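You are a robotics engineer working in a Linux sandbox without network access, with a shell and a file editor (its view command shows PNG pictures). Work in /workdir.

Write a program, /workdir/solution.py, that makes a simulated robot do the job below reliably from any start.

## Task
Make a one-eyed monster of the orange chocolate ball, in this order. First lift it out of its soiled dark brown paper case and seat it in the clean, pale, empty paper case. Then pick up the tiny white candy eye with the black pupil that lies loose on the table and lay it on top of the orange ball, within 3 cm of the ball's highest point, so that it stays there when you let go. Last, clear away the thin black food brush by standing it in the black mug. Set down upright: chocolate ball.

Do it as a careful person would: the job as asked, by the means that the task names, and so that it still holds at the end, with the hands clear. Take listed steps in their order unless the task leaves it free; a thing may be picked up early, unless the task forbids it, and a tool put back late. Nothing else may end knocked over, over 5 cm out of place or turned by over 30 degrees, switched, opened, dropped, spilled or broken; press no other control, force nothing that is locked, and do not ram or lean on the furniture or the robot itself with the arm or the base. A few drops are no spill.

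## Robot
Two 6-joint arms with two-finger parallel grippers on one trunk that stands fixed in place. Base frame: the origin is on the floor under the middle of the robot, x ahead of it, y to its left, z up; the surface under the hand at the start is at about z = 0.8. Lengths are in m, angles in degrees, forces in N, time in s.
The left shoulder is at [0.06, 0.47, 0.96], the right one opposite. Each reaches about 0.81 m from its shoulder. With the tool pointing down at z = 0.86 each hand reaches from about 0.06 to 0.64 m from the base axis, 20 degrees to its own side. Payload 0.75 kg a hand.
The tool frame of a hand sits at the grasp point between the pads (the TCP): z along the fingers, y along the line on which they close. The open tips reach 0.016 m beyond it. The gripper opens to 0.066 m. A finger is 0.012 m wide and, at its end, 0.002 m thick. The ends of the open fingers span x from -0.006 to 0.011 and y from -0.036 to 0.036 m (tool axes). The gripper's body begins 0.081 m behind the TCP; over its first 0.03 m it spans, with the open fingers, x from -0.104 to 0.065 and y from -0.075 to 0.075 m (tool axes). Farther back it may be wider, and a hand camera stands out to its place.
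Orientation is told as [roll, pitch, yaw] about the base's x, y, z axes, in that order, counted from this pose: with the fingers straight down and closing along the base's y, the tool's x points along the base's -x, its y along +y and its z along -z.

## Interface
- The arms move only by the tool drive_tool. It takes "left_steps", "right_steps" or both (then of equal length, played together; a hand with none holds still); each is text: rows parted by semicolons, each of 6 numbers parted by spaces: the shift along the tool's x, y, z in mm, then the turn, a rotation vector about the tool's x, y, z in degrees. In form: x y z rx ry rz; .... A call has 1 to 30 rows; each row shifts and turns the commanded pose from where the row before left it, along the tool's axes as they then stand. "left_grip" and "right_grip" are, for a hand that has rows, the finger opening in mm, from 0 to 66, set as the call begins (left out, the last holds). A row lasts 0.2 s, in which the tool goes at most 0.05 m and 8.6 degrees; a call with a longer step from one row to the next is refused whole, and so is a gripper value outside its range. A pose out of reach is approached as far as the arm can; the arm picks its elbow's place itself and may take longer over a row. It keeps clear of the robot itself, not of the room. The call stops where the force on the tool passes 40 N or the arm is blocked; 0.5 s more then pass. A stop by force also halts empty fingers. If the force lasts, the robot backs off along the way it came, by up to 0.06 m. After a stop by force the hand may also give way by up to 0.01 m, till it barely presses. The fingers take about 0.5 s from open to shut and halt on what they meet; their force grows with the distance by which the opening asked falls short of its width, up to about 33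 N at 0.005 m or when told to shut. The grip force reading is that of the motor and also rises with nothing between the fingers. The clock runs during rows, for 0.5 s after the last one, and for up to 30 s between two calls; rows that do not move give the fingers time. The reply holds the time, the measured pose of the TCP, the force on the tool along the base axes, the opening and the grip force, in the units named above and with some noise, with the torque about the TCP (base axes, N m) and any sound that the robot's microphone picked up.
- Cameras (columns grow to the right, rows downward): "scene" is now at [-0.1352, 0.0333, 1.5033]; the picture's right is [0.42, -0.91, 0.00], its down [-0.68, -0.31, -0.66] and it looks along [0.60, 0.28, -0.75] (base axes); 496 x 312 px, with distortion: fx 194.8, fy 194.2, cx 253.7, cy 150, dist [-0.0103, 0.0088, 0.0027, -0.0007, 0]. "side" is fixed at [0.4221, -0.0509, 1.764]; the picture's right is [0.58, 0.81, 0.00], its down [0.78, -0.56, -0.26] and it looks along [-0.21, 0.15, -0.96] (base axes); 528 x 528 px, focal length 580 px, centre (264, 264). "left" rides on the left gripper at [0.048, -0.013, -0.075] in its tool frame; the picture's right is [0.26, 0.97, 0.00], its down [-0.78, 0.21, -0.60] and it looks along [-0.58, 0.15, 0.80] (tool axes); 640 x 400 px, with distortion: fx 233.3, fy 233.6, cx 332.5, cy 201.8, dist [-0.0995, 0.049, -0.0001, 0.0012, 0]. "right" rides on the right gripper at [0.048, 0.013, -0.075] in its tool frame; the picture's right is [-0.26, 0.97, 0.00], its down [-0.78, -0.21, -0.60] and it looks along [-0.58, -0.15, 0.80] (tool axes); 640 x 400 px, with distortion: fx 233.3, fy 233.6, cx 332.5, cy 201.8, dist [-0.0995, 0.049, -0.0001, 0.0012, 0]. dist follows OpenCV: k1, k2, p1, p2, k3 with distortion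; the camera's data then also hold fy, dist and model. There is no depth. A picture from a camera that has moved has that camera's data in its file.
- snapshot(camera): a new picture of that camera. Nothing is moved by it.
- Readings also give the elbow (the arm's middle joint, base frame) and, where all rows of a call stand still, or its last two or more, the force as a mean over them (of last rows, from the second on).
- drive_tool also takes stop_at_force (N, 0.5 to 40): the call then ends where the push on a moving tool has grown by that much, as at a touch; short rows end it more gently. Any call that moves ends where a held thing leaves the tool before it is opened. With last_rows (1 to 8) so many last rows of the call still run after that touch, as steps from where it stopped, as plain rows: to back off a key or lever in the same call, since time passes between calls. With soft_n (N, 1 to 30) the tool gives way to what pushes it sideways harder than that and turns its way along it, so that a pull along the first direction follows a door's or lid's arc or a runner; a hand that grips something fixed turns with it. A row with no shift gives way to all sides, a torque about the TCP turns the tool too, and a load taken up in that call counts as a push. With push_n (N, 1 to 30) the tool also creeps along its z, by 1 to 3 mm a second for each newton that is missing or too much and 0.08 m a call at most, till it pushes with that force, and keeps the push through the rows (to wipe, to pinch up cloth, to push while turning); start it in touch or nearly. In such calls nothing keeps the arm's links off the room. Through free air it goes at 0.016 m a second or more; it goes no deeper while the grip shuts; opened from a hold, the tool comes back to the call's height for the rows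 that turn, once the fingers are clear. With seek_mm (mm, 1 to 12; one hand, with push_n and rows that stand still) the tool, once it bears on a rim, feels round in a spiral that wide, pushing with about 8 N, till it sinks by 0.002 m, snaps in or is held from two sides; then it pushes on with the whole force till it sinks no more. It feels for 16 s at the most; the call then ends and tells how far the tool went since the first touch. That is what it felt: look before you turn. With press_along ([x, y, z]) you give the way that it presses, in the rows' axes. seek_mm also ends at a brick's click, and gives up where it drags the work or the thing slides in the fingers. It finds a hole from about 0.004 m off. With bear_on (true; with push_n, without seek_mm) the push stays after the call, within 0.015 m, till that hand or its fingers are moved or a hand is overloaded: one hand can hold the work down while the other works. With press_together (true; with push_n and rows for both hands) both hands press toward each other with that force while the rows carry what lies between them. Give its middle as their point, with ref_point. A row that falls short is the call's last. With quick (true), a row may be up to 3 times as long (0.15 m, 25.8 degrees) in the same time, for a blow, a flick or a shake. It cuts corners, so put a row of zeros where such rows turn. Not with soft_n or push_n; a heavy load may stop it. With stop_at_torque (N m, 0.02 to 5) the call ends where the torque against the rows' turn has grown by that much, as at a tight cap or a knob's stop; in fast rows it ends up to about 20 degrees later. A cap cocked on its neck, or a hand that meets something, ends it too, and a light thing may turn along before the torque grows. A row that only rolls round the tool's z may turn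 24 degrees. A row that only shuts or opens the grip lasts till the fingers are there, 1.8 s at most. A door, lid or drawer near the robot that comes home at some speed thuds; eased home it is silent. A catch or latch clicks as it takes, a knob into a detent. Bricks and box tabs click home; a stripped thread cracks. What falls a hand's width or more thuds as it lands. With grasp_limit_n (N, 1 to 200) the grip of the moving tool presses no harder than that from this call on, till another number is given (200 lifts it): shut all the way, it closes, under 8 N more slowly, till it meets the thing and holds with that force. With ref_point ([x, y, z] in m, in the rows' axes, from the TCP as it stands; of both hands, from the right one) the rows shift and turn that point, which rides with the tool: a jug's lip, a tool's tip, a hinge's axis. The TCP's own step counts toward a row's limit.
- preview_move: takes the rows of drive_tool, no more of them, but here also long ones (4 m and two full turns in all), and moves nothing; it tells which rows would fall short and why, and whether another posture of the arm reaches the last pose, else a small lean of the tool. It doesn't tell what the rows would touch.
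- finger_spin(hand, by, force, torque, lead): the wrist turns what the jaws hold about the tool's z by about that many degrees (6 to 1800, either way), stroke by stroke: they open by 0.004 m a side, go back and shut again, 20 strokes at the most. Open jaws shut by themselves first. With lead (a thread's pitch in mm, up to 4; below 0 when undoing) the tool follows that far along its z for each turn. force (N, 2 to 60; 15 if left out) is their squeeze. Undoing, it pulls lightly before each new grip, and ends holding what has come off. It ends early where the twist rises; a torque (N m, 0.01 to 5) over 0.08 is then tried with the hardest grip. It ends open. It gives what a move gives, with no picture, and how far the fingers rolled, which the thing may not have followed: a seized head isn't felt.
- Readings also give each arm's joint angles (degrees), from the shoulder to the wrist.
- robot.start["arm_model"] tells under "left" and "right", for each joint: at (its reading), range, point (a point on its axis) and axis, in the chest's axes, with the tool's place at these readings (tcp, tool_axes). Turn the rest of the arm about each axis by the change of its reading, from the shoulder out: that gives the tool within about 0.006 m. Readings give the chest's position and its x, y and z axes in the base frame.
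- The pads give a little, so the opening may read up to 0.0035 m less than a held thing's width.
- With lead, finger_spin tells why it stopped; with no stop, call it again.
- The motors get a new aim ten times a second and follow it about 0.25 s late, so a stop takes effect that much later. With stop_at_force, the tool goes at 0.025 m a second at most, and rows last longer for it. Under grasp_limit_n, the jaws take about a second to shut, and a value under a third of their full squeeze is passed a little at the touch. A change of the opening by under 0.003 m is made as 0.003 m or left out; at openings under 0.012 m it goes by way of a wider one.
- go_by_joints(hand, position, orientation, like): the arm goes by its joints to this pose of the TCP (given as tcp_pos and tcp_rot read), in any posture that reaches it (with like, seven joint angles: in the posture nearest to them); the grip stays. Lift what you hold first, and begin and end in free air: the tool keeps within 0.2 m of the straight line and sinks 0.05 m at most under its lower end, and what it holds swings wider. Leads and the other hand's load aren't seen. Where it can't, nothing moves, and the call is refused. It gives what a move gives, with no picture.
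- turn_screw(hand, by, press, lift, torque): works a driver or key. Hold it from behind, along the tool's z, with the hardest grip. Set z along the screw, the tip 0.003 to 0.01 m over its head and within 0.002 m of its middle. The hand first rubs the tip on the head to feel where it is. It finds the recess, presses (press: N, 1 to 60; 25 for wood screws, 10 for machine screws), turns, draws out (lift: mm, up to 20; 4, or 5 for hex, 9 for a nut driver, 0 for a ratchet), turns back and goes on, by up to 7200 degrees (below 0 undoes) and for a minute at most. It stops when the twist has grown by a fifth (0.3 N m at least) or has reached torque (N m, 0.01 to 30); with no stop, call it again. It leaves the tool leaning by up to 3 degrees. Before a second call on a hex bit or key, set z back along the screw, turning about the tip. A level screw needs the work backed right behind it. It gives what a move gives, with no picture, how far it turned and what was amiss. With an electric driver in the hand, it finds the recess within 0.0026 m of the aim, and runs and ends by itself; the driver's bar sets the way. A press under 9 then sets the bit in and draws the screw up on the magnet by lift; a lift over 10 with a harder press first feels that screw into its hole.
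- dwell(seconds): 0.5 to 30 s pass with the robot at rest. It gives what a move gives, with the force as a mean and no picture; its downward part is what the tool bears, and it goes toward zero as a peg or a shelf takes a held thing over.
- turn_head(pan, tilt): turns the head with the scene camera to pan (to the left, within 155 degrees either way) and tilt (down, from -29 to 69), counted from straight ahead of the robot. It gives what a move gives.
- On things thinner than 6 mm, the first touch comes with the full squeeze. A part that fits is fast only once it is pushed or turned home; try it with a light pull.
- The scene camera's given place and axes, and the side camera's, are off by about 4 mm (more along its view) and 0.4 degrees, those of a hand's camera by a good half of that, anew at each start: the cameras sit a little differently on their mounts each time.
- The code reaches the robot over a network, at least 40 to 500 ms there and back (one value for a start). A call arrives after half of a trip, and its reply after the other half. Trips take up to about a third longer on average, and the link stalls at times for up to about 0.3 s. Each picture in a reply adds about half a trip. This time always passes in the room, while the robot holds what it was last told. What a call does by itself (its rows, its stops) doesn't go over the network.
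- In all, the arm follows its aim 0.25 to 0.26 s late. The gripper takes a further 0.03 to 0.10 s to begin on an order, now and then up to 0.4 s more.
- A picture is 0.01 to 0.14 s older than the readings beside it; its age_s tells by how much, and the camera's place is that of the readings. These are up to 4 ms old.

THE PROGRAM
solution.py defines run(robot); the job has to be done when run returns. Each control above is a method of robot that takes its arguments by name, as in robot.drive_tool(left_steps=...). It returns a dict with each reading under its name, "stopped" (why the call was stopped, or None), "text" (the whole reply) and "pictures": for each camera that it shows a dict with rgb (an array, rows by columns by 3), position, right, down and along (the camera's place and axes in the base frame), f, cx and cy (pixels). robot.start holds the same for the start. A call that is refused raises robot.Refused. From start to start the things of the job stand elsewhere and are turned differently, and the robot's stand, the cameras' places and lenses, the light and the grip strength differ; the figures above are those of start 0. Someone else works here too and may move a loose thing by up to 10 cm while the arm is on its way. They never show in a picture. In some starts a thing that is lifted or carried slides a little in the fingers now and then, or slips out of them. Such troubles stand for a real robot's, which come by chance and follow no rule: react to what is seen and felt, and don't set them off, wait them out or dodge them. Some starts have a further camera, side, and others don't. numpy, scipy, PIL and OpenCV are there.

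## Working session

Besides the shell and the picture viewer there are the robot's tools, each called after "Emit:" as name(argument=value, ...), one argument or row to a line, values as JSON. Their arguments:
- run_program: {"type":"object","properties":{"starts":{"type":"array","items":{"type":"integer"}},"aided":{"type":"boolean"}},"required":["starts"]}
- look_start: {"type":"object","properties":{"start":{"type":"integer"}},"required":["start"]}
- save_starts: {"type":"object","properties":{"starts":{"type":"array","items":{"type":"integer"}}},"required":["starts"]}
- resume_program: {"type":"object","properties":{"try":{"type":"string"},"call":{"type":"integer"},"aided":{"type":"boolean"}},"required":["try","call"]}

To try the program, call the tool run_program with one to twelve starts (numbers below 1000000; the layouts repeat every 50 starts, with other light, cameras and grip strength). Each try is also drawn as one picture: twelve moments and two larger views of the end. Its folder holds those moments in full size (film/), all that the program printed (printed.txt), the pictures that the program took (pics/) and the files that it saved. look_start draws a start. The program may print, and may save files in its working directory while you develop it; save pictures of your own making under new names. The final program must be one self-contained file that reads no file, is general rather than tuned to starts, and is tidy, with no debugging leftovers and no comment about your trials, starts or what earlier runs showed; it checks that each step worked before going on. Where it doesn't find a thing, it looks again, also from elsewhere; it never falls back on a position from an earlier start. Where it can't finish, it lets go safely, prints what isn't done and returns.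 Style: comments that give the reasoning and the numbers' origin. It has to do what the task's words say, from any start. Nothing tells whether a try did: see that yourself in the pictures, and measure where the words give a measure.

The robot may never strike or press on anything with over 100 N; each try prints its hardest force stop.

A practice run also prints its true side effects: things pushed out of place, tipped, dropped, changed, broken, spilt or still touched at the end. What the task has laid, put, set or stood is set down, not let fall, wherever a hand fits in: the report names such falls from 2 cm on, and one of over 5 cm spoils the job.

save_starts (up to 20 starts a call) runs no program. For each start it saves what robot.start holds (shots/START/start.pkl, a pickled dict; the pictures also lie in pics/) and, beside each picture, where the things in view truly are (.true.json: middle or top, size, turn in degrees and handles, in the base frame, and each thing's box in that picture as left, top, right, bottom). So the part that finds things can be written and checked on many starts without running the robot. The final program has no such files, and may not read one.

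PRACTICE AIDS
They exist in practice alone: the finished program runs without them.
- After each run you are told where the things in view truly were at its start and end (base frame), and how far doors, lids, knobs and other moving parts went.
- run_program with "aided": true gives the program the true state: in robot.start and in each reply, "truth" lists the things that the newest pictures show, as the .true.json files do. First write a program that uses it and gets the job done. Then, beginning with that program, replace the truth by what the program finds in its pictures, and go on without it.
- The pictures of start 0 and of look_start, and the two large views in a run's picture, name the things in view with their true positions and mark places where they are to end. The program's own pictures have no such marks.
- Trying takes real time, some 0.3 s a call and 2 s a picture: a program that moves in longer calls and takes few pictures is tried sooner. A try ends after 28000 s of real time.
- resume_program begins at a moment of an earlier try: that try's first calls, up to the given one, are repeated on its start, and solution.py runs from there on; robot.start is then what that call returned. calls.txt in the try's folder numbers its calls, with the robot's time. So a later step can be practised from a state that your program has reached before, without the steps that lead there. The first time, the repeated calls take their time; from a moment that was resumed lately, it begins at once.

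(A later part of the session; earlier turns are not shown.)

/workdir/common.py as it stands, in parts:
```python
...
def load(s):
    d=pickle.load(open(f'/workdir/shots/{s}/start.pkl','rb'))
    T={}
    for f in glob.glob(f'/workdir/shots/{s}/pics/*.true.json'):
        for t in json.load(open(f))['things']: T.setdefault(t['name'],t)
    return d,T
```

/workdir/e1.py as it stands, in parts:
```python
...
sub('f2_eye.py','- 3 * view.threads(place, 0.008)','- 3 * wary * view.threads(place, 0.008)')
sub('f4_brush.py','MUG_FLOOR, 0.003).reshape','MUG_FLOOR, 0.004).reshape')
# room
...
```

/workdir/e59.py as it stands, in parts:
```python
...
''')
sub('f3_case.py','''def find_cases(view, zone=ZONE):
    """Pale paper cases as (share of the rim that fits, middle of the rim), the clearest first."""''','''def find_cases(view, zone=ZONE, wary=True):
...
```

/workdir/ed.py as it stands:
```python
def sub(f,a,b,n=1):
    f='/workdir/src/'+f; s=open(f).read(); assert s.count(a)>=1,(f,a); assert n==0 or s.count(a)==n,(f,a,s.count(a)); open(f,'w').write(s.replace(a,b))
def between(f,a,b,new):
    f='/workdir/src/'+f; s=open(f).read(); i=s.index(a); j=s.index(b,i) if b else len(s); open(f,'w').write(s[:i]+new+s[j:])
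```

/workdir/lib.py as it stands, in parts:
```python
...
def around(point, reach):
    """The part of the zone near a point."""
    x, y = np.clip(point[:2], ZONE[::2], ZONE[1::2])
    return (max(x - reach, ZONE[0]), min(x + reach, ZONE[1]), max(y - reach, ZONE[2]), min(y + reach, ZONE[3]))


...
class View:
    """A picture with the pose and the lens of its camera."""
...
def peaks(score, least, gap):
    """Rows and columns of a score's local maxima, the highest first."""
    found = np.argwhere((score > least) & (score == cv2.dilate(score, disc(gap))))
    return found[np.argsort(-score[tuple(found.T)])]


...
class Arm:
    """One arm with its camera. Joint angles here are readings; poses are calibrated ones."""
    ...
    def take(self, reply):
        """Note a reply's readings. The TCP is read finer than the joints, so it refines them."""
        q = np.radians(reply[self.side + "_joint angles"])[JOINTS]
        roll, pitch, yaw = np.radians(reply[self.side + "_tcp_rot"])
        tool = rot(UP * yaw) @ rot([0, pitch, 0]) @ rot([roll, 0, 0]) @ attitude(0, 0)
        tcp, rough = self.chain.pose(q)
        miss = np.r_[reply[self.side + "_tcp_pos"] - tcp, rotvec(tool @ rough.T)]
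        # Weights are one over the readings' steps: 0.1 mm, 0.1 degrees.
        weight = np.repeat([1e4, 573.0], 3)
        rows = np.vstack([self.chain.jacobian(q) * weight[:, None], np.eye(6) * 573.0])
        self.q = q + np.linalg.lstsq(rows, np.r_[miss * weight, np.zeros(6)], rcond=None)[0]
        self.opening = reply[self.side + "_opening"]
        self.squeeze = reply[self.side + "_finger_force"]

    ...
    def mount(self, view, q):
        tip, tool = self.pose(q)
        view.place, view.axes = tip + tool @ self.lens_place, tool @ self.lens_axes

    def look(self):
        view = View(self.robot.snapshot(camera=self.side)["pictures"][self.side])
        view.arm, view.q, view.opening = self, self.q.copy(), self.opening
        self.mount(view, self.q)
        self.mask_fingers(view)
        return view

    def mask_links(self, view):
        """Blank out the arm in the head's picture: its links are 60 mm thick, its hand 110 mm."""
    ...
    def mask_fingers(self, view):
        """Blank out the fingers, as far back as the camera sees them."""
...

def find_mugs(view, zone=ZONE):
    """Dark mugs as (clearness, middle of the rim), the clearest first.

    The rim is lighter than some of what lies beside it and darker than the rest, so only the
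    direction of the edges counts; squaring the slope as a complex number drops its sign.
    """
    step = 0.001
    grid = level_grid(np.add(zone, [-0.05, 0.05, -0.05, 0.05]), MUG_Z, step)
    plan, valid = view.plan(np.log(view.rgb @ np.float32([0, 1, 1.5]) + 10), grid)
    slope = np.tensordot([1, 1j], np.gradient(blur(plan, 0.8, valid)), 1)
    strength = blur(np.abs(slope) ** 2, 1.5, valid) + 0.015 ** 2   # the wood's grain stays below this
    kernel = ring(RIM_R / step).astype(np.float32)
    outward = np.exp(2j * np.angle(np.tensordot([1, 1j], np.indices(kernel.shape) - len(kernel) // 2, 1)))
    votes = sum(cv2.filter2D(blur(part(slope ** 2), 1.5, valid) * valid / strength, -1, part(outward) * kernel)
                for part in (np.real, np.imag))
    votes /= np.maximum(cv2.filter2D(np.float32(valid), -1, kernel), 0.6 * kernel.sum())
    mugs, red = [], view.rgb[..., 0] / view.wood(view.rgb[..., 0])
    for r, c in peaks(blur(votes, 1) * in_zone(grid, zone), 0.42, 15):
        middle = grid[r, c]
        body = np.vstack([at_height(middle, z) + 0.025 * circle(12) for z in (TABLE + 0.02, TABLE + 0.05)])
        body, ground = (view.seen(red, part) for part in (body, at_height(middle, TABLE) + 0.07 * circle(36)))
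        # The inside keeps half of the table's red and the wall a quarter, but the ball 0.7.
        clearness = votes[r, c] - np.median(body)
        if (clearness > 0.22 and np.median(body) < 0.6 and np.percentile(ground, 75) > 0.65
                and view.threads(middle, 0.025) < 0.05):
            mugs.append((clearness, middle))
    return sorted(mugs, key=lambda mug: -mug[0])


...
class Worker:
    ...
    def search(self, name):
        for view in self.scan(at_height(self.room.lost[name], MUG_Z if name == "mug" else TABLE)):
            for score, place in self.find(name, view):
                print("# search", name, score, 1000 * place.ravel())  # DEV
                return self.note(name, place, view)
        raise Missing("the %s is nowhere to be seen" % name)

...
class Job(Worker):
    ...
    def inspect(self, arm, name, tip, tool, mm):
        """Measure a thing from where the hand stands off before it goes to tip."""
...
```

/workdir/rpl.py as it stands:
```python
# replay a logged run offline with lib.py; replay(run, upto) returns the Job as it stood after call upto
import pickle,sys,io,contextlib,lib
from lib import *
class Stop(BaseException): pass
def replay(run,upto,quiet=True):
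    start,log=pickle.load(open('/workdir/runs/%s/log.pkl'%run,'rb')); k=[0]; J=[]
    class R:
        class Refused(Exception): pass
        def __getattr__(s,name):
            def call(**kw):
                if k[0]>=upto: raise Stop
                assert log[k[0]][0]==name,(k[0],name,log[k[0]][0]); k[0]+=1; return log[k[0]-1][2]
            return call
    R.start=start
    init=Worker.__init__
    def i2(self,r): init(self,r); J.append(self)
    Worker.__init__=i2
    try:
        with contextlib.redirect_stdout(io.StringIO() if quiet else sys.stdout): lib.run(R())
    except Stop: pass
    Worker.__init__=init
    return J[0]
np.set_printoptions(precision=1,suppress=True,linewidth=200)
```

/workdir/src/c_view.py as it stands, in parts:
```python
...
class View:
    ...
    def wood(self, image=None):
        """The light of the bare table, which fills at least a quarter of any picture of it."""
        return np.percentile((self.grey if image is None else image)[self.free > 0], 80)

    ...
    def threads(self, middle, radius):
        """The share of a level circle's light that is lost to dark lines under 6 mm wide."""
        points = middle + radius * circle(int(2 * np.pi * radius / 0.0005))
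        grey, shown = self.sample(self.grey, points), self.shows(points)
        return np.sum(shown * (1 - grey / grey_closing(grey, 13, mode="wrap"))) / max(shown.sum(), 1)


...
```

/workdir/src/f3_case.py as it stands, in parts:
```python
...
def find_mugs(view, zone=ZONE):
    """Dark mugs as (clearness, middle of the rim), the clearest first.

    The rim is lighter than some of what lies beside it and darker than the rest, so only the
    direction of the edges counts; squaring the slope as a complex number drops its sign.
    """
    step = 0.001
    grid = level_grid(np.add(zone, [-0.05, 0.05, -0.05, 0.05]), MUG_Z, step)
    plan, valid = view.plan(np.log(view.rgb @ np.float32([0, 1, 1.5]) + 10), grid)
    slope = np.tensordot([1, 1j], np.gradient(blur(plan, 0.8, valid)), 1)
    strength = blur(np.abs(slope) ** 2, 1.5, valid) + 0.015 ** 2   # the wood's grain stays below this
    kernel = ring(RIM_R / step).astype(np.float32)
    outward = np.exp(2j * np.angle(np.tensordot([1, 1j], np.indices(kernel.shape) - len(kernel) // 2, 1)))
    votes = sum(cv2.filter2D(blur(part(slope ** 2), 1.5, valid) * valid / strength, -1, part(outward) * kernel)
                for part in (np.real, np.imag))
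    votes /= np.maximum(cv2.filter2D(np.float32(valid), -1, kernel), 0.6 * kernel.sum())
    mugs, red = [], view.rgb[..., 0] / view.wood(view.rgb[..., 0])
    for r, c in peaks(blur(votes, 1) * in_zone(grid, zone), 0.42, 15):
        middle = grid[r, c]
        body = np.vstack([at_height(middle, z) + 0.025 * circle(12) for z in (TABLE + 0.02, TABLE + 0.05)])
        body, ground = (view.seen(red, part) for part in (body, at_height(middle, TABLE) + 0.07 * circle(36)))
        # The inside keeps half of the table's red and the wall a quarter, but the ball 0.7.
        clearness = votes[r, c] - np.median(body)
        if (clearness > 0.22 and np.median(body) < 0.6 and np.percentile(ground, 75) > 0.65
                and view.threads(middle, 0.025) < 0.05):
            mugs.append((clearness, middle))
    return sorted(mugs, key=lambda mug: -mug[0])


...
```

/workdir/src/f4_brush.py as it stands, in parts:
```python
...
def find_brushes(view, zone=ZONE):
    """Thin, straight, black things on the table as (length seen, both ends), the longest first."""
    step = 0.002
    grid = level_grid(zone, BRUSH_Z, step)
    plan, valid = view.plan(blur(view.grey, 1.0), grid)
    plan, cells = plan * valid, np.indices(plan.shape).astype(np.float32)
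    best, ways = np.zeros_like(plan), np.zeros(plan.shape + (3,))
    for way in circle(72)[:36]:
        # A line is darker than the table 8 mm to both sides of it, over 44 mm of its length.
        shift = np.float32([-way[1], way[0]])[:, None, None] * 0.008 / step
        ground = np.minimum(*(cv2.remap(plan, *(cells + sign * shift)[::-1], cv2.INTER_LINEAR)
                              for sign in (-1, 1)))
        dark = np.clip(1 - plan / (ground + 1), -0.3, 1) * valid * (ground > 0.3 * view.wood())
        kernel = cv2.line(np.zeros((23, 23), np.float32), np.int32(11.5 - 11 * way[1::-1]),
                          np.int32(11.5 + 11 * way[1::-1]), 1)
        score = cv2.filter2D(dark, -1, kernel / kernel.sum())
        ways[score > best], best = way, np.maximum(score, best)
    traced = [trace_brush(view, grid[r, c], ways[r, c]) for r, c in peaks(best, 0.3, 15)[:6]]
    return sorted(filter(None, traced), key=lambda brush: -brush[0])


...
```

```bash
cd /workdir; cat > t82.py <<'E'
import sys,lib
from rpl import *
import inspect
src=inspect.getsource(lib.find_mugs).replace("        if (clearness > 0.22","        print('  cand',1000*middle[:2],'votes %.2f body %.2f ground %.2f threads %.3f'%(votes[r,c],np.median(body),np.percentile(ground,75),view.threads(middle,0.025)))\n        if (clearness > 0.22")
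ns=dict(vars(lib)); exec(src,ns)
run=sys.argv[1]
start,log=pickle.load(open('/workdir/runs/%s/log.pkl'%run,'rb'))
views=[]
ol=Arm.look
def look(self):
    v=ol(self); views.append(v); return v
Arm.look=look
for n in map(int,sys.argv[2:]):
    views.clear(); job=replay(run,n); v=views[-1]
    print(n); ns['find_mugs'](v,around(np.array([0.435,0.204,0.9]),0.14))
    print('  wood',v.wood(),v.wood(v.rgb[...,0]))
E
timeout 500 python t82.py 032_start68 93 98 114; grep -A3 -B3 "mug isn't" runs/028_start58/out.txt runs/022_start33/out.txt | cut -c1-150; cat src/c_view.py
```

```text
93
  cand [434. 204.] votes 0.95 body 0.60 ground 0.93 threads 0.007
  cand [385.  70.] votes 0.62 body 0.91 ground 0.99 threads 0.030
  wood 376.0 225.0
98
  cand [434. 204.] votes 0.95 body 0.56 ground 0.88 threads 0.011
  cand [386.  74.] votes 0.59 body 0.92 ground 0.98 threads 0.024
  cand [499. 329.] votes 0.46 body 0.64 ground 0.93 threads 0.082
  wood 407.0 244.0
114
  cand [435. 205.] votes 0.94 body 0.58 ground 0.96 threads 0.007
  wood 350.0 213.0
runs/028_start58/out.txt- 96 # sight brush [array([-1.78, -4.67,  0.  , -1.82, -4.66,  0.  ]), array([-1.9 , -5.05,  0.  , -1.91, -5.05,  0.  ])]
runs/028_start58/out.txt- 97 # sight mug []
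runs/028_start58/out.txt- 97 # mug contrast 0.03523049406772305
runs/028_start58/out.txt: 97 Trouble: the mug isn't where it was
runs/028_start58/out.txt-102 # search mug 0.6141695 [422. 142. 895.]
runs/028_start58/out.txt-104 # sight mug [array([0., 1., 0.])]
runs/028_start58/out.txt-104 # plan brush left 1.09 1 1 10
--
runs/022_start33/out.txt-103 # sight brush [array([0., 0., 0., 0., 0., 0.])]
runs/022_start33/out.txt-104 # sight mug [array([ 25., -82.,   0.])]
runs/022_start33/out.txt-104 # mug contrast nan
runs/022_start33/out.txt:104 Trouble: the mug isn't where it was
runs/022_start33/out.txt-109 # search mug 0.47135556 [415. 260. 895.]
runs/022_start33/out.txt-111 # sight mug [array([-5.,  1.,  0.])]
runs/022_start33/out.txt-111 # plan brush left 1.15 1 1 10
# ---------------------------------------------------------------- pictures

class View:
    """A picture with the pose and the lens of its camera."""

    def __init__(self, picture):
        self.rgb = picture["rgb"].astype(np.float32)
        self.place = np.array(picture["position"], float)
        self.axes = np.column_stack([picture["right"], picture["down"], picture["along"]])
        self.f = picture["f"]
        self.lens = np.array([[self.f, 0, picture["cx"]],
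                              [0, picture.get("fy", self.f), picture["cy"]], [0, 0, 1]])
        self.dist = np.array(picture.get("dist", np.zeros(5)), float)
        self.free = np.ones(self.rgb.shape[:2], np.uint8)   # 0 where the own fingers hide the room
        self.grey = self.rgb[..., 0] + self.rgb[..., 1] + 10    # the warm light has little blue

    def pixels(self, points):
        """Where points appear; those behind the camera or far off its axis go off the picture."""
        local = (np.asarray(points) - self.place) @ self.axes
        depth = np.maximum(local[..., 2], 1e-6)
        x, y = np.clip(local[..., 0] / depth, -4, 4), np.clip(local[..., 1] / depth, -4, 4)
        k1, k2, p1, p2, k3 = self.dist
        rr = x * x + y * y
        gain = np.where(rr < 4, 1 + rr * (k1 + rr * (k2 + rr * k3)), 9.0)
        u = x * gain + 2 * p1 * x * y + p2 * (rr + 2 * x * x)
        v = y * gain + p1 * (rr + 2 * y * y) + 2 * p2 * x * y
        return np.stack([self.lens[0, 0] * u + self.lens[0, 2],
                         self.lens[1, 1] * v + self.lens[1, 2]], -1)

    def rays(self, pixels):
        flat = cv2.undistortPointsIter(np.asarray(pixels, float).reshape(-1, 1, 2), self.lens,
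                                       self.dist, None, None, (cv2.TERM_CRITERIA_COUNT, 20, 0))
        return unit(np.column_stack([flat[:, 0], np.ones(len(flat))]) @ self.axes.T)

    def on_level(self, pixels, z):
        rays = self.rays(pixels)
        return self.place + rays * (z - self.place[2]) / np.minimum(rays[:, 2:], -1e-3)

    def sample(self, image, points):
        return sample(image, self.pixels(points))

    def shows(self, points):
        pixels = self.pixels(points)
        return map_coordinates(self.free, [pixels[..., 1], pixels[..., 0]], order=0, cval=0) > 0

    def seen(self, image, points):
        """The image at those of the points that show; not a number if none does."""
        values, shown = self.sample(image, points), self.shows(points)
        return values[shown] if shown.any() else values * np.nan

    def plan(self, image, grid):
        """The image as seen from straight above on a grid of points, and where it is valid."""
        pixels = self.pixels(grid).astype(np.float32)
        return (cv2.remap(image, pixels, None, cv2.INTER_LINEAR, borderMode=cv2.BORDER_REPLICATE),
                cv2.remap(self.free, pixels, None, cv2.INTER_NEAREST) > 0)

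    def outline(self, middle, radius):
        """A mask of the pixels that a ball covers."""
        way = middle - self.place
        first = unit(np.cross(way, self.axes[:, 1]))
        out = circle(40)[:, :2] @ [first, unit(np.cross(way, first))]
        size = np.tan(np.arcsin(min(radius / np.linalg.norm(way), 0.9)))
        corners = np.round(self.pixels(self.place + unit(way) + size * out)).astype(np.int32)
        return cv2.fillPoly(np.zeros_like(self.free), [corners], 1)

    def hide(self, middle, radius):
        """Blank out a ball, and 3 px round it."""
        self.free[cv2.dilate(self.outline(middle, radius), disc(3)) > 0] = 0

    def wood(self, image=None):
        """The light of the bare table, which fills at least a quarter of any picture of it."""
        return np.percentile((self.grey if image is None else image)[self.free > 0], 80)

    def darkness(self, points, aside):
        """How much darker the points are than what lies to either side of them."""
        ground = np.minimum(self.sample(self.grey, points + aside), self.sample(self.grey, points - aside))
        return (1 - self.sample(self.grey, points) / ground) * self.shows(points)

    def threads(self, middle, radius):
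        """The share of a level circle's light that is lost to dark lines under 6 mm wide."""
        points = middle + radius * circle(int(2 * np.pi * radius / 0.0005))
        grey, shown = self.sample(self.grey, points), self.shows(points)
        return np.sum(shown * (1 - grey / grey_closing(grey, 13, mode="wrap"))) / max(shown.sum(), 1)


def sample(image, pixels):
    if image.ndim == 3:
        return np.stack([sample(image[..., c], pixels) for c in range(3)], -1)
    return map_coordinates(image, [pixels[..., 1], pixels[..., 0]], order=1, mode="nearest")


def blur(image, sigma, valid=None):
    """Gaussian mean, over the valid pixels alone if these are given."""
    if valid is None:
        return cv2.GaussianBlur(image.astype(np.float32), (0, 0), sigma)
    return blur(image * valid, sigma) / (blur(valid, sigma) + 1e-6)


def disc(radius):
    size = 2 * int(round(radius)) + 1
    return cv2.getStructuringElement(cv2.MORPH_ELLIPSE, (size, size))


def ring(radius):
    """A kernel that holds just the rim of a disc."""
    return disc(round(radius)) - np.pad(disc(round(radius) - 1), 1)


def peaks(score, least, gap):
    """Rows and columns of a score's local maxima, the highest first."""
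    found = np.argwhere((score > least) & (score == cv2.dilate(score, disc(gap))))
    return found[np.argsort(-score[tuple(found.T)])]


def half_way(profiles, starts, span):
    """For each row, the fractional index at which a step from starts to starts + span is half done."""
    part = np.take_along_axis(profiles, (starts[:, None] + np.arange(span + 1))[..., None], 1)
    step = part[:, -2:].mean(1) - part[:, :2].mean(1)
    done = np.einsum("nkc,nc->nk", part - part[:, :2].mean(1, keepdims=True), step)
    done = np.clip(done / ((step ** 2).sum(1, keepdims=True) + 1e-6), 0, 1)
    return starts + span + 0.5 - done.sum(1)
```

```bash
cd /workdir; cat > t83.py <<'E'
import sys,lib,re,glob
from rpl import *
import inspect
src=inspect.getsource(lib.find_mugs).replace("        if (clearness > 0.22","        OUT.append((*middle[:2],votes[r,c],np.median(body),np.percentile(ground,75),view.threads(middle,0.025)))\n        if (clearness > 0.22")
ns=dict(vars(lib)); ns['OUT']=OUT=[]; exec(src,ns)
rows=[]
for d in sys.argv[2:]:
    run=d.split('/')[-1]
    txt=open(d+'/out.txt').read()
    m=re.search(r'(\d+) # found mug \[([^\]]*)\]',txt); n=int(m.group(1))
    mugs=[np.array(list(map(float,m.group(2).split())))/1000]+[np.array(list(map(float,x.split())))/1000 for x in re.findall(r'search mug \S+ \[([^\]]*)\]',txt)]
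    start,log=pickle.load(open(d+'/log.pkl','rb'))
    job=replay(run,n); arms={a.side:a for a in job.arms}
    for k,(name,kw,r) in enumerate(log):
        if not isinstance(r,dict): continue
        if name!='snapshot':
            for s,a in arms.items():
                if s+'_joint angles' in r: a.take(r)
            continue
        cam=kw['camera']; v=View(r['pictures'][cam])
        if cam in arms:
            a=arms[cam]; v.arm,v.q,v.opening=a,a.q.copy(),a.opening; a.mount(v,a.q); a.mask_fingers(v)
        else:
            v.place+=job.head_shift
            for a in arms.values(): a.mask_links(v)
        OUT.clear(); ns['find_mugs'](v)
        for o in OUT: rows.append((run,k+1,cam,min(np.hypot(o[0]-m[0],o[1]-m[1]) for m in mugs),*o))
pickle.dump(rows,open(sys.argv[1],'wb'))
E
(timeout 560 python t83.py /tmp/m1.pkl runs/032_start* 2>&1 | tail -3) & (timeout 560 python t83.py /tmp/m2.pkl runs/028_start* 2>&1 | tail -3); wait
python - <<'E'
import pickle,numpy as np
rows=pickle.load(open('/tmp/m1.pkl','rb'))+pickle.load(open('/tmp/m2.pkl','rb'))
print(len(rows))
for r in rows:
    run,k,cam,d,x,y,votes,body,ground,thr=r
    if votes-body>0.1 and ground>0.6 and thr<0.06 and (body>0.55 or d>0.015): print(run,k,cam,'d %.0f'%(1000*d),'votes %.2f body %.2f ground %.2f thr %.3f'%(votes,body,ground,thr))
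E
```

```text
3166
032_start64 19 left d 233 votes 0.44 body 0.12 ground 0.99 thr 0.026
032_start64 34 scene d 194 votes 0.75 body 0.64 ground 1.06 thr 0.002
032_start64 63 scene d 195 votes 0.84 body 0.73 ground 0.96 thr 0.000
032_start64 68 scene d 194 votes 0.78 body 0.60 ground 0.96 thr 0.001
032_start64 68 scene d 428 votes 0.57 body 0.29 ground 0.66 thr 0.001
032_start64 96 scene d 192 votes 0.73 body 0.61 ground 1.06 thr 0.001
032_start64 109 scene d 194 votes 0.80 body 0.63 ground 1.08 thr 0.001
032_start64 116 scene d 194 votes 0.79 body 0.64 ground 1.09 thr 0.001
032_start64 126 scene d 194 votes 0.80 body 0.62 ground 1.06 thr 0.001
032_start66 4 right d 568 votes 0.44 body 0.13 ground 0.97 thr 0.021
032_start66 6 right d 388 votes 0.50 body 0.38 ground 0.65 thr 0.018
032_start66 31 left d 31 votes 0.46 body 0.23 ground 0.96 thr 0.027
032_start66 40 scene d 382 votes 0.70 body 0.55 ground 1.01 thr 0.001
032_start66 55 left d 301 votes 0.47 body 0.30 ground 0.70 thr 0.038
032_start66 66 scene d 511 votes 0.50 body 0.30 ground 0.62 thr 0.001
032_start66 91 scene d 133 votes 0.44 body 0.27 ground 1.03 thr 0.010
032_start67 4 right d 391 votes 0.45 body 0.18 ground 1.00 thr 0.060
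032_start67 67 scene d 314 votes 0.47 body 0.34 ground 1.14 thr 0.007
032_start68 68 scene d 203 votes 0.79 body 0.68 ground 1.09 thr 0.000
032_start68 93 left d 0 votes 0.95 body 0.60 ground 0.93 thr 0.007
032_start68 98 left d 0 votes 0.95 body 0.56 ground 0.88 thr 0.011
032_start68 100 left d 0 votes 0.95 body 0.61 ground 0.93 thr 0.006
032_start68 105 left d 0 votes 0.95 body 0.57 ground 0.90 thr 0.009
032_start68 107 left d 0 votes 0.95 body 0.61 ground 0.93 thr 0.006
032_start68 114 left d 1 votes 0.94 body 0.58 ground 0.96 thr 0.007
032_start68 130 scene d 204 votes 0.78 body 0.65 ground 1.14 thr 0.001
032_start68 146 scene d 204 votes 0.75 body 0.62 ground 1.09 thr 0.000
032_start70 84 scene d 219 votes 0.76 body 0.62 ground 1.06 thr 0.001
032_start70 115 scene d 219 votes 0.80 body 0.67 ground 1.08 thr 0.001
032_start71 6 right d 388 votes 0.61 body 0.37 ground 0.64 thr 0.016
032_start71 34 scene d 490 votes 0.58 body 0.45 ground 0.61 thr 0.001
032_start71 67 scene d 401 votes 0.45 body 0.32 ground 0.83 thr 0.026
032_start71 127 scene d 345 votes 0.56 body 0.44 ground 0.98 thr 0.023
032_start72 8 right d 300 votes 0.61 body 0.15 ground 0.99 thr 0.021
032_start72 8 right d 283 votes 0.48 body 0.14 ground 0.96 thr 0.034
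032_start72 21 left d 270 votes 0.43 body 0.25 ground 1.02 thr 0.013
032_start72 72 scene d 147 votes 0.83 body 0.72 ground 1.29 thr 0.001
032_start72 72 scene d 393 votes 0.48 body 0.25 ground 0.85 thr 0.004
032_start72 98 left d 323 votes 0.49 body 0.18 ground 0.95 thr 0.034
032_start74 8 right d 381 votes 0.50 body 0.24 ground 0.62 thr 0.006
032_start74 19 left d 191 votes 0.44 body 0.12 ground 1.01 thr 0.021
032_start74 127 left d 205 votes 0.49 body 0.39 ground 0.66 thr 0.028
032_start75 95 scene d 32 votes 0.43 body 0.31 ground 0.99 thr 0.013
032_start76 8 right d 360 votes 0.47 body 0.17 ground 0.94 thr 0.037
032_start76 8 right d 345 votes 0.43 body 0.15 ground 0.90 thr 0.027
032_start77 8 right d 349 votes 0.56 body 0.17 ground 0.94 thr 0.042
032_start77 8 right d 333 votes 0.45 body 0.15 ground 0.90 thr 0.057
032_start77 19 left d 244 votes 0.55 body 0.16 ground 1.05 thr 0.026
032_start77 21 left d 309 votes 0.44 body 0.33 ground 1.02 thr 0.007
032_start78 64 scene d 138 votes 0.75 body 0.65 ground 1.11 thr 0.000
032_start78 110 scene d 29 votes 0.51 body 0.38 ground 1.13 thr 0.007
028_start50 4 right d 468 votes 0.45 body 0.16 ground 1.00 thr 0.024
028_start50 36 left d 76 votes 0.47 body 0.23 ground 1.17 thr 0.042
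028_start54 8 right d 391 votes 0.61 body 0.18 ground 0.97 thr 0.037
028_start54 23 left d 257 votes 0.43 body 0.28 ground 0.96 thr 0.010
028_start54 97 scene d 373 votes 0.47 body 0.32 ground 0.74 thr 0.007
028_start55 4 right d 462 votes 0.44 body 0.16 ground 1.01 thr 0.020
028_start55 31 left d 50 votes 0.55 body 0.34 ground 1.01 thr 0.012
028_start55 138 left d 54 votes 0.43 body 0.32 ground 1.01 thr 0.028
028_start56 4 right d 528 votes 0.49 body 0.15 ground 0.65 thr 0.013
028_start56 4 right d 527 votes 0.49 body 0.19 ground 1.00 thr 0.052
028_start56 19 left d 232 votes 0.47 body 0.17 ground 1.05 thr 0.037
028_start56 93 left d 243 votes 0.46 body 0.18 ground 1.00 thr 0.037
028_start58 71 scene d 174 votes 0.84 body 0.73 ground 1.04 thr 0.002
028_start59 4 right d 459 votes 0.44 body 0.17 ground 1.00 thr 0.019
028_start60 19 left d 41 votes 0.43 body 0.30 ground 1.01 thr 0.039
028_start61 94 scene d 341 votes 0.47 body 0.28 ground 1.24 thr 0.011
028_start62 4 right d 508 votes 0.50 body 0.16 ground 1.00 thr 0.042
028_start62 4 right d 507 votes 0.44 body 0.14 ground 0.60 thr 0.020
028_start8 70 scene d 214 votes 0.84 body 0.73 ground 1.11 thr 0.002
028_start8 98 scene d 214 votes 0.85 body 0.73 ground 1.10 thr 0.001
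028_start8 126 scene d 214 votes 0.83 body 0.71 ground 1.08 thr 0.001
028_start8 126 scene d 376 votes 0.45 body 0.15 ground 0.77 thr 0.007
028_start8 154 scene d 214 votes 0.87 body 0.70 ground 1.11 thr 0.003
028_start8 166 scene d 215 votes 0.86 body 0.75 ground 1.10 thr 0.003
028_start8 175 scene d 215 votes 0.85 body 0.74 ground 1.13 thr 0.003
028_start8 186 scene d 215 votes 0.86 body 0.71 ground 1.12 thr 0.003
```

```bash
cd /workdir; cat > e65.py <<'E'
from ed import *
sub('f3_case.py',"""        # The inside keeps half of the table's red and the wall a quarter, but the ball 0.7.
""","""        # The inside keeps up to 0.6 of the table's red and the wall a quarter, but the ball 0.7.
""")
sub('f3_case.py',"np.median(body) < 0.6 and","np.median(body) < 0.66 and")
E
python e65.py; cat src/e_cal.py src/f1_ball.py src/f2_eye.py
```

```text
# ---------------------------------------------------------------- calibration

def finger_outline(opening):
    """Points on the three edges that outline each fingertip, their directions and a point inside."""
    points, along, inside = [], [], []
    for side in (-1, 1):
        near = np.array([TIP_HALF, side * (opening / 2 + 0.00015), 0.0])
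        far = near * [-1, 1, 1]
        edges = ((near, far - near, np.linspace(0.3, 0.7, 4)),
                 (far, 0.03 * np.array([-FLARE_FAR, side * FLARE_IN, -1]), np.linspace(0.15, 0.9, 10)),
                 (near + [0, side * TIP_THICK, 0], 0.02 * np.array([FLARE_NEAR, side * FLARE_OUT, -1]),
                  np.linspace(0.2, 0.9, 10)))
        for first, direction, parts in edges:
            points += [first + direction * part for part in parts]
            along += [direction * 0.01] * len(parts)
            inside += [[0.002, side * (opening / 2 + 0.0015), -0.01]] * len(parts)
    return np.array(points), np.array(along), np.array(inside)


def calibrate_mount(arm, views):
    """Fit the camera's place on the hand to the outline of the black fingers in its pictures."""
    place, axes = arm.lens_place, arm.lens_axes
    spread = np.repeat([0.002, np.radians(0.2)], 3)     # the mount's stated error

    def seen(view, points, x):
        view.place, view.axes = place + x[:3] * spread[:3], rot(x[3:] * spread[3:]) @ axes
        return view.pixels(points)

    x = np.zeros(6)
    for reach in (18, 9, 5, 3):     # px; 18 covers three times the stated error
        found = []
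        for view in views:
            points, along, inside = finger_outline(view.opening)
            pixels = seen(view, points, x)
            across = unit((seen(view, points + along, x) - pixels) @ [[0, 1], [-1, 0]])
            across *= np.sign(((pixels - seen(view, inside, x)) * across).sum(1))[:, None]
            steps = np.arange(-reach - 3, reach + 3.1, 0.25)
            profiles = sample(view.rgb[..., 0], pixels[:, None] + across[:, None] * steps[:, None])
            # The edge is a rise out of black within 5 px; only bright backgrounds count.
            rise = (profiles[:, 20:] - profiles[:, :-20]) * (profiles[:, :-20] < 75)
            edge = steps[0] + 0.25 * half_way(profiles[..., None], rise.argmax(1), 20)
            good = rise.max(1) > 80
            found.append((view, points[good], (pixels + across * edge[:, None])[good], across[good]))

        def misses(x):
            return np.concatenate([0.3 * x] + [((seen(view, points, x) - pixels) * across).sum(1)
                                               for view, points, pixels, across in found])

        x = least_squares(misses, x, loss="soft_l1", f_scale=0.3).x
    fitting = np.sum(np.abs(misses(x)[6:]) < 0.7)
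    if fitting < 40:
        raise Trouble("the %s fingertips don't show clearly in their camera" % arm.side)
    arm.lens_place, arm.lens_axes = place + x[:3] * spread[:3], rot(x[3:] * spread[3:]) @ axes
    for view in views:
        arm.mount(view, view.q)
        arm.mask_fingers(view)


def table_matches(views, step, reach):
    """Spots of the table's pattern that two views share: (view, its ray, other view, its ray).

    The views are compared as seen from above, where they differ by little more than a shift
    of up to reach. Rays are in the cameras' own axes.
    """
    grid = level_grid((0.2, 0.76, -0.5, 0.6), TABLE, step)
    half, reach = 12, int(reach / step)
    plans = []
    for view in views:
        plan, valid = view.plan(np.log(view.grey), grid)
        ray = grid - view.place
        valid &= np.hypot(ray[..., 0], ray[..., 1]) < -1.7 * ray[..., 2]    # steeper than 30 degrees
        pattern = (blur(plan, 1.0, valid) - blur(plan, 5.0, valid)) * valid     # without the shadows
        plans.append((pattern, cv2.erode(valid.astype(np.uint8), np.ones((2 * half + 1,) * 2),
                                         borderValue=0)))
    matches = []
    for i, (pattern, valid) in enumerate(plans):
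        corners = cv2.goodFeaturesToTrack(pattern, 120, 0.002, half, mask=valid, blockSize=9)
        for j, (other, other_valid) in enumerate(plans[:i] if corners is not None else []):
            other = np.pad(other, reach)
            pairs = []
            for c, r in corners[:, 0].astype(int):
                if not other_valid[r, c]:
                    continue
                fit = cv2.matchTemplate(other[r - half:r + half + 2 * reach + 1,
                                              c - half:c + half + 2 * reach + 1],
                                        pattern[r - half:r + half + 1, c - half:c + half + 1],
                                        cv2.TM_CCOEFF_NORMED)
                _, best, _, (u, v) = cv2.minMaxLoc(fit)
                if best < 0.75 or not (0 < u < 2 * reach and 0 < v < 2 * reach):
                    continue
                # A parabola through the peak gives the fraction of a cell.
                shift = [k - reach + (a - b) / (2 * (a + b - 2 * best) - 1e-9) for k, a, b in
                         ((v, fit[v - 1, u], fit[v + 1, u]), (u, fit[v, u - 1], fit[v, u + 1]))]
                pairs.append([grid[r, c], grid[r, c] + np.r_[shift, 0] * step])
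            matches += [(i, (a - views[i].place) @ views[i].axes, j,
                         (b - views[j].place) @ views[j].axes) for a, b in pairs]
    return [np.array(column) for column in zip(*matches)]


def calibrate_joints(arms, views):
    """Find the joints' offsets at which all views agree on where the table's pattern lies."""
    # What to expect: the wrists carry most of the stated 2 to 6 degrees, the tips some millimetres.
    spread = np.r_[np.radians([1, 1, 1, 3, 3, 3]), [0.002] * 3]

    def adopt(x):
        for arm, values in zip(arms, x.reshape(-1, 9) * spread):
            arm.offsets, arm.tip = values[:6], TIP + values[6:]
        for view in views:
            view.arm.mount(view, view.q)

    def spots(index, rays):
        places = np.array([view.place for view in views])[index]
        rays = np.einsum("nij,nj->ni", np.array([view.axes for view in views])[index], rays)
        return places[:, :2] + rays[:, :2] * (TABLE - places[:, 2:]) / rays[:, 2:]

    x = np.concatenate([np.r_[arm.offsets, arm.tip - TIP] / spread for arm in arms])
    # Six degrees at 0.4 m shift the pattern by 40 mm. Things that stand up from the table give
    # false matches, which the tightening loss leaves out.
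    for step, reach, scales in ((0.002, 0.05, (8, 3, 1.5)), (0.002, 0.016, (2, 1)),
                                (0.001, 0.005, (0.5,))):
        matches = table_matches(views, step, reach)
        if not matches or len(matches[0]) < 60:
            raise Trouble("the hand cameras share too little of the table's pattern")

        def misses(x):
            adopt(x)
            return 1000 * (spots(*matches[:2]) - spots(*matches[2:]))

        for scale in scales:
            for _ in range(3):
                weight = 1 / np.sqrt(scale ** 2 + (misses(x) ** 2).sum(1, keepdims=True))
                weight *= weight * scale
                x = least_squares(lambda x: np.r_[x, (misses(x) * weight).ravel()], x, max_nfev=4).x
    left = np.median(np.linalg.norm(misses(x), axis=1))
    print("# cal", left)  # DEV
    if left > 2:    # mm; a pixel covers about one
        raise Trouble("the pictures of the table don't agree")


# ---------------------------------------------------------------- finding the ball

def orange(rgb, share=0.47):
    """The ball's colour: the wood has over half as much green as red, and twice this much blue."""
    red, green, blue = np.moveaxis(rgb, -1, 0)
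    return (green < share * red) & (blue < 0.16 * red) & (red > 70)


def fit_ball(view, way):
    """Fit a sphere to the outline near where way (from the camera) puts it.

    Returns the corrected way and the share of the whole outline that was seen and fits.
    """
    turns = np.linspace(0, 2 * np.pi, 120, endpoint=False)
    for slack in (0.3, 0.12, 0.05):
        axis, size = unit(way), np.arcsin(min(BALL_R / np.linalg.norm(way), 0.7))
        first = unit(np.cross(axis, view.axes[:, 1]))
        out = np.outer(np.cos(turns), first) + np.outer(np.sin(turns), np.cross(axis, first))
        reach = slack * size * view.f + 5       # px; an edge is up to 5 px wide
        angles = size + np.arange(-reach, reach, 0.25) / view.f
        points = view.place + np.cos(angles)[:, None] * axis + np.sin(angles)[:, None] * out[:, None]
        profiles = view.sample(view.rgb, points)
        redness = profiles @ [1.0, -1.0, -1.0]
        drop = (redness[:, :-20] - redness[:, 20:]) * orange(profiles[:, :-20])
        starts = drop.argmax(1)
        edges = angles[0] + 0.25 * half_way(profiles, starts, 20) / view.f
        rays = np.cos(edges)[:, None] * axis + np.sin(edges)[:, None] * out
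        rays = rays[(drop.max(1) > 25) & view.shows(view.place + rays)]
        if len(rays) < 20:
            return way, 0.0

        def misses(way):
            size = np.arcsin(min(BALL_R / np.linalg.norm(way), 0.7))
            return (np.arccos(np.clip(rays @ unit(way), -1, 1)) - size) * view.f

        way = least_squares(misses, way, loss="cauchy", f_scale=0.5, x_scale=0.001).x
    return way, np.sum(np.abs(misses(way)) < 0.8) / len(turns)


def ball_guesses(view):
    """Ways from the camera to where balls would fill the widest orange patches.

    A brown thing behind the ball may merge with it, so a narrower range of hues is tried too.
    """
    for share in (0.47, 0.37):
        mask = (orange(blur(view.rgb, 0.7), share) * view.free).astype(np.uint8)
        outlines = cv2.findContours(cv2.morphologyEx(mask, cv2.MORPH_OPEN, disc(2)), cv2.RETR_EXTERNAL,
                                    cv2.CHAIN_APPROX_NONE)[0]
        for outline in sorted(outlines, key=cv2.contourArea)[-3:]:
            patch = cv2.fillPoly(np.zeros_like(mask), [outline], 1)     # with its highlights
            if patch.sum() > 80:
                rays = view.rays(np.argwhere(patch)[::3, ::-1])
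                axis = unit(rays.mean(0))
                # A disc's radius is the root of twice its mean squared distance from the middle.
                size = np.sqrt(2 * np.mean(np.arccos(np.clip(rays @ axis, -1, 1)) ** 2))
                yield axis * BALL_R / np.sin(size)


def find_balls(view, zone=ZONE, wary=True):
    """Orange balls on the table as (share of the outline that fits, middle), the clearest first.

    Where a ball is expected, wary is false and a fifth will do: fingers and shadow may hide the rest.
    """
    balls = []
    guesses = [np.array([np.mean(zone[:2]), np.mean(zone[2:]), BALL_Z]) - view.place]
    for guess in guesses + list(ball_guesses(view)):
        way, share = fit_ball(view, guess)
        middle, far = view.place + way, np.linalg.norm(way)
        # The size tells the distance to a tenth; from afar the known height tells it better.
        if share > (0.35 if wary else 0.2) and abs(middle[2] - BALL_Z) < 0.1 * far:
            if far > 0.22:
                middle = view.place + way * (BALL_Z - view.place[2]) / way[2]
            if in_zone(middle, zone):
                balls.append((share, middle))
    return sorted(balls, key=lambda ball: -ball[0])


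def find_foot(view, ball):
    """(clearness, direction from the ball's middle) of a foot that faces the camera within 55 degrees.

    The foot is as orange as the rest, so only its faint edge shows, now lighter and now darker.
    """
    skin = view.outline(ball, BALL_R) * view.free * orange(blur(view.rgb, 0.7))
    skin = cv2.erode(skin, disc(4))
    down, across = (slope - blur(slope, 3, skin) for slope in np.gradient(blur(np.log(view.grey), 0.8)))
    slope = (across + 1j * down) * skin
    # Squared, a slope keeps its direction but not its sign; the grain stays under 0.008 a pixel.
    edges = blur((slope ** 2).real, 1) + 1j * blur((slope ** 2).imag, 1)
    edges /= blur(np.abs(slope) ** 2, 1) + 0.008 ** 2
    toward = unit(view.place - ball)
    facing = rot(np.arccos(toward[2]) * unit(np.cross(UP, toward)))
    axes = facing @ tilts(np.radians(55))
    rims = view.pixels(ball + (BALL_R * UP + FOOT_R * circle(36)) @ axes.transpose(0, 2, 1))
    along = (np.roll(rims, 1, 1) - np.roll(rims, -1, 1)) @ [1, 1j]
    votes = -(sample(edges, rims) * np.conj(along) / along).real
    return best(zip(votes.mean(1), axes[..., 2]))


# ---------------------------------------------------------------- finding the eye

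def find_dots(view, zone, z, radius, wary):
    """Dark dots of about this radius at height z as (clearness, place), the clearest first.

    A dot is clear if it is much darker than the darkest spot on a ring round it, and, to a wary
    look, that spot little darker than the ring's mean: lines and crossings of the lace fail at this.
    """
    grid = level_grid(zone, z, radius / 5)
    plan, valid = view.plan(view.grey, grid)
    plan, kernel = blur(plan, 1.2) * valid, ring(8)
    darkest = cv2.erode(plan, kernel, borderValue=0)
    mean = cv2.filter2D(plan, -1, kernel / kernel.sum()) + 1
    clearness = (darkest - plan - wary * (mean - darkest)) / mean
    # A dot has to be 3 px across, and on something light: shadows take away up to two thirds.
    clearness *= valid & (np.linalg.norm(grid - view.place, axis=-1) < view.f * radius / 1.4)
    clearness *= mean > 0.22 * view.wood()
    dots = []
    for r, c in peaks(clearness, 0.14, 10):
        window = np.s_[r - 7:r + 8, c - 7:c + 8]
        weight = np.maximum(darkest[r, c] + plan[r, c] - 2 * plan[window], 0) * disc(7)
        place = np.tensordot(weight, grid[window], 2) / weight.sum()
        # Threads that run outward from the dot count against it.
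        dots.append((clearness[r, c] - 3 * wary * view.threads(place, 3.2 * radius), place))
    return sorted((dot for dot in dots if dot[0] > 0.14), key=lambda dot: -dot[0])


def find_backs(view, zone, z, wary):
    """Even, pale discs of the eye's size at height z as (clearness, place), the clearest first."""
    step = 0.0008
    grid = level_grid(np.add(zone, [-0.011, 0.011, -0.011, 0.011]), z, step)
    rgb, valid = view.plan(view.rgb, grid)
    red, green, blue = np.moveaxis(blur(rgb, 0.8) + 5, -1, 0)
    pale = np.log(green + 2 * blue) - 0.6 * np.log(red)     # sugar has a tenth more of it than wood
    inner, outer, beyond = (np.array([np.roll(pale, -np.round(radius / step * way[:2]).astype(int), (0, 1))
                                      for way in circle(12)]) for radius in (0.0036, 0.007, 0.0104))
    rise = np.clip(inner - outer, -0.1, 0.12)
    # A patch of light on the wood goes on fading beyond the edge, and a highlight is uneven.
    fading, uneven = np.clip(outer - beyond, 0, 0.1).mean(0), np.vstack([inner, pale[None]]).std(0)
    clearness = rise.mean(0) - uneven - (rise.std(0) + fading + uneven) * (1 if wary else 0.3)
    clearness *= cv2.erode(valid.astype(np.uint8), disc(10 if wary else 4), borderValue=0) * in_zone(grid, zone)
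    clearness *= (np.linalg.norm(grid - view.place, axis=-1) < 0.3) & (red + green > 0.3 * view.wood())
    return [(6 * clearness[r, c], grid[r, c]) for r, c in peaks(clearness * ~orange(rgb), 0.025, 10)]


def find_eyes(view, zone=ZONE, z=TABLE + EYE_H, wary=True):
    """The eye by its pupil or by its white back, which is faint in this light; the clearest first.

    Where it is known to be, there is no need to be wary, which a finger's shadow would spoil.
    """
    sights = find_dots(view, zone, z, PUPIL_R, wary) + find_backs(view, zone, z, wary)
    return sorted(sights, key=lambda sight: -sight[0])


def find_blots(view, zone=ZONE):
    """Dark blots: knots in the wood, but also an eye on its edge, with its shaded face and shadow."""
    return find_dots(view, zone, TABLE + 0.003, 0.007, False)


def eye_on_ball(view, ball):
    """(clearness, place) of the likeliest eye up to 40 degrees, or 25 mm, from a ball's top.

    Whichever way up it lies, it has a ring of white, with a share of green to red that is higher
    by 0.15 to 0.3 than the orange round it. A highlight is smaller, and adds under 0.1.
    """
    axes = tilts(np.radians(40))
    places, rims = ball + (BALL_R + EYE_H) * axes[..., 2], circle(16) @ axes.transpose(0, 2, 1)
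    share = (view.rgb[..., 1] + 5) / (view.rgb[..., 0] + 5)
    white, skin = (view.sample(share, places[:, None] + radius * rims) for radius in (0.0038, 0.009))
    clearness = np.percentile(white, 20, axis=1) - np.percentile(skin, 60, axis=1)
    facing = (unit(view.place - places) * axes[..., 2]).sum(1) > 0.4
    return best(zip(clearness * facing * view.shows(places), places))
```

```bash
cd /workdir; cat > e66.py <<'E'
from ed import *
sub('e_cal.py',"_, best, _, (u, v) = cv2.minMaxLoc(fit)","_, peak, _, (u, v) = cv2.minMaxLoc(fit)")
sub('e_cal.py',"if best < 0.75 or","if peak < 0.75 or")
sub('e_cal.py',"(a + b - 2 * best)","(a + b - 2 * peak)")
sub('f4_brush.py',"    best, ways = np.zeros_like(plan)","    darkest, ways = np.zeros_like(plan)")
sub('f4_brush.py',"ways[score > best], best = way, np.maximum(score, best)","ways[score > darkest], darkest = way, np.maximum(score, darkest)")
sub('f4_brush.py',"peaks(best, 0.3, 15)","peaks(darkest, 0.3, 15)")
E
python e66.py && ./dev.sh && timeout 300 python - <<'E'
from rpl import *
j=replay('032_start64',125); print(j.room.at.keys())
E
```

```text
dict_keys(['mug', 'soiled case', 'clean case', 'ball', 'eye', 'standing brush'])
```

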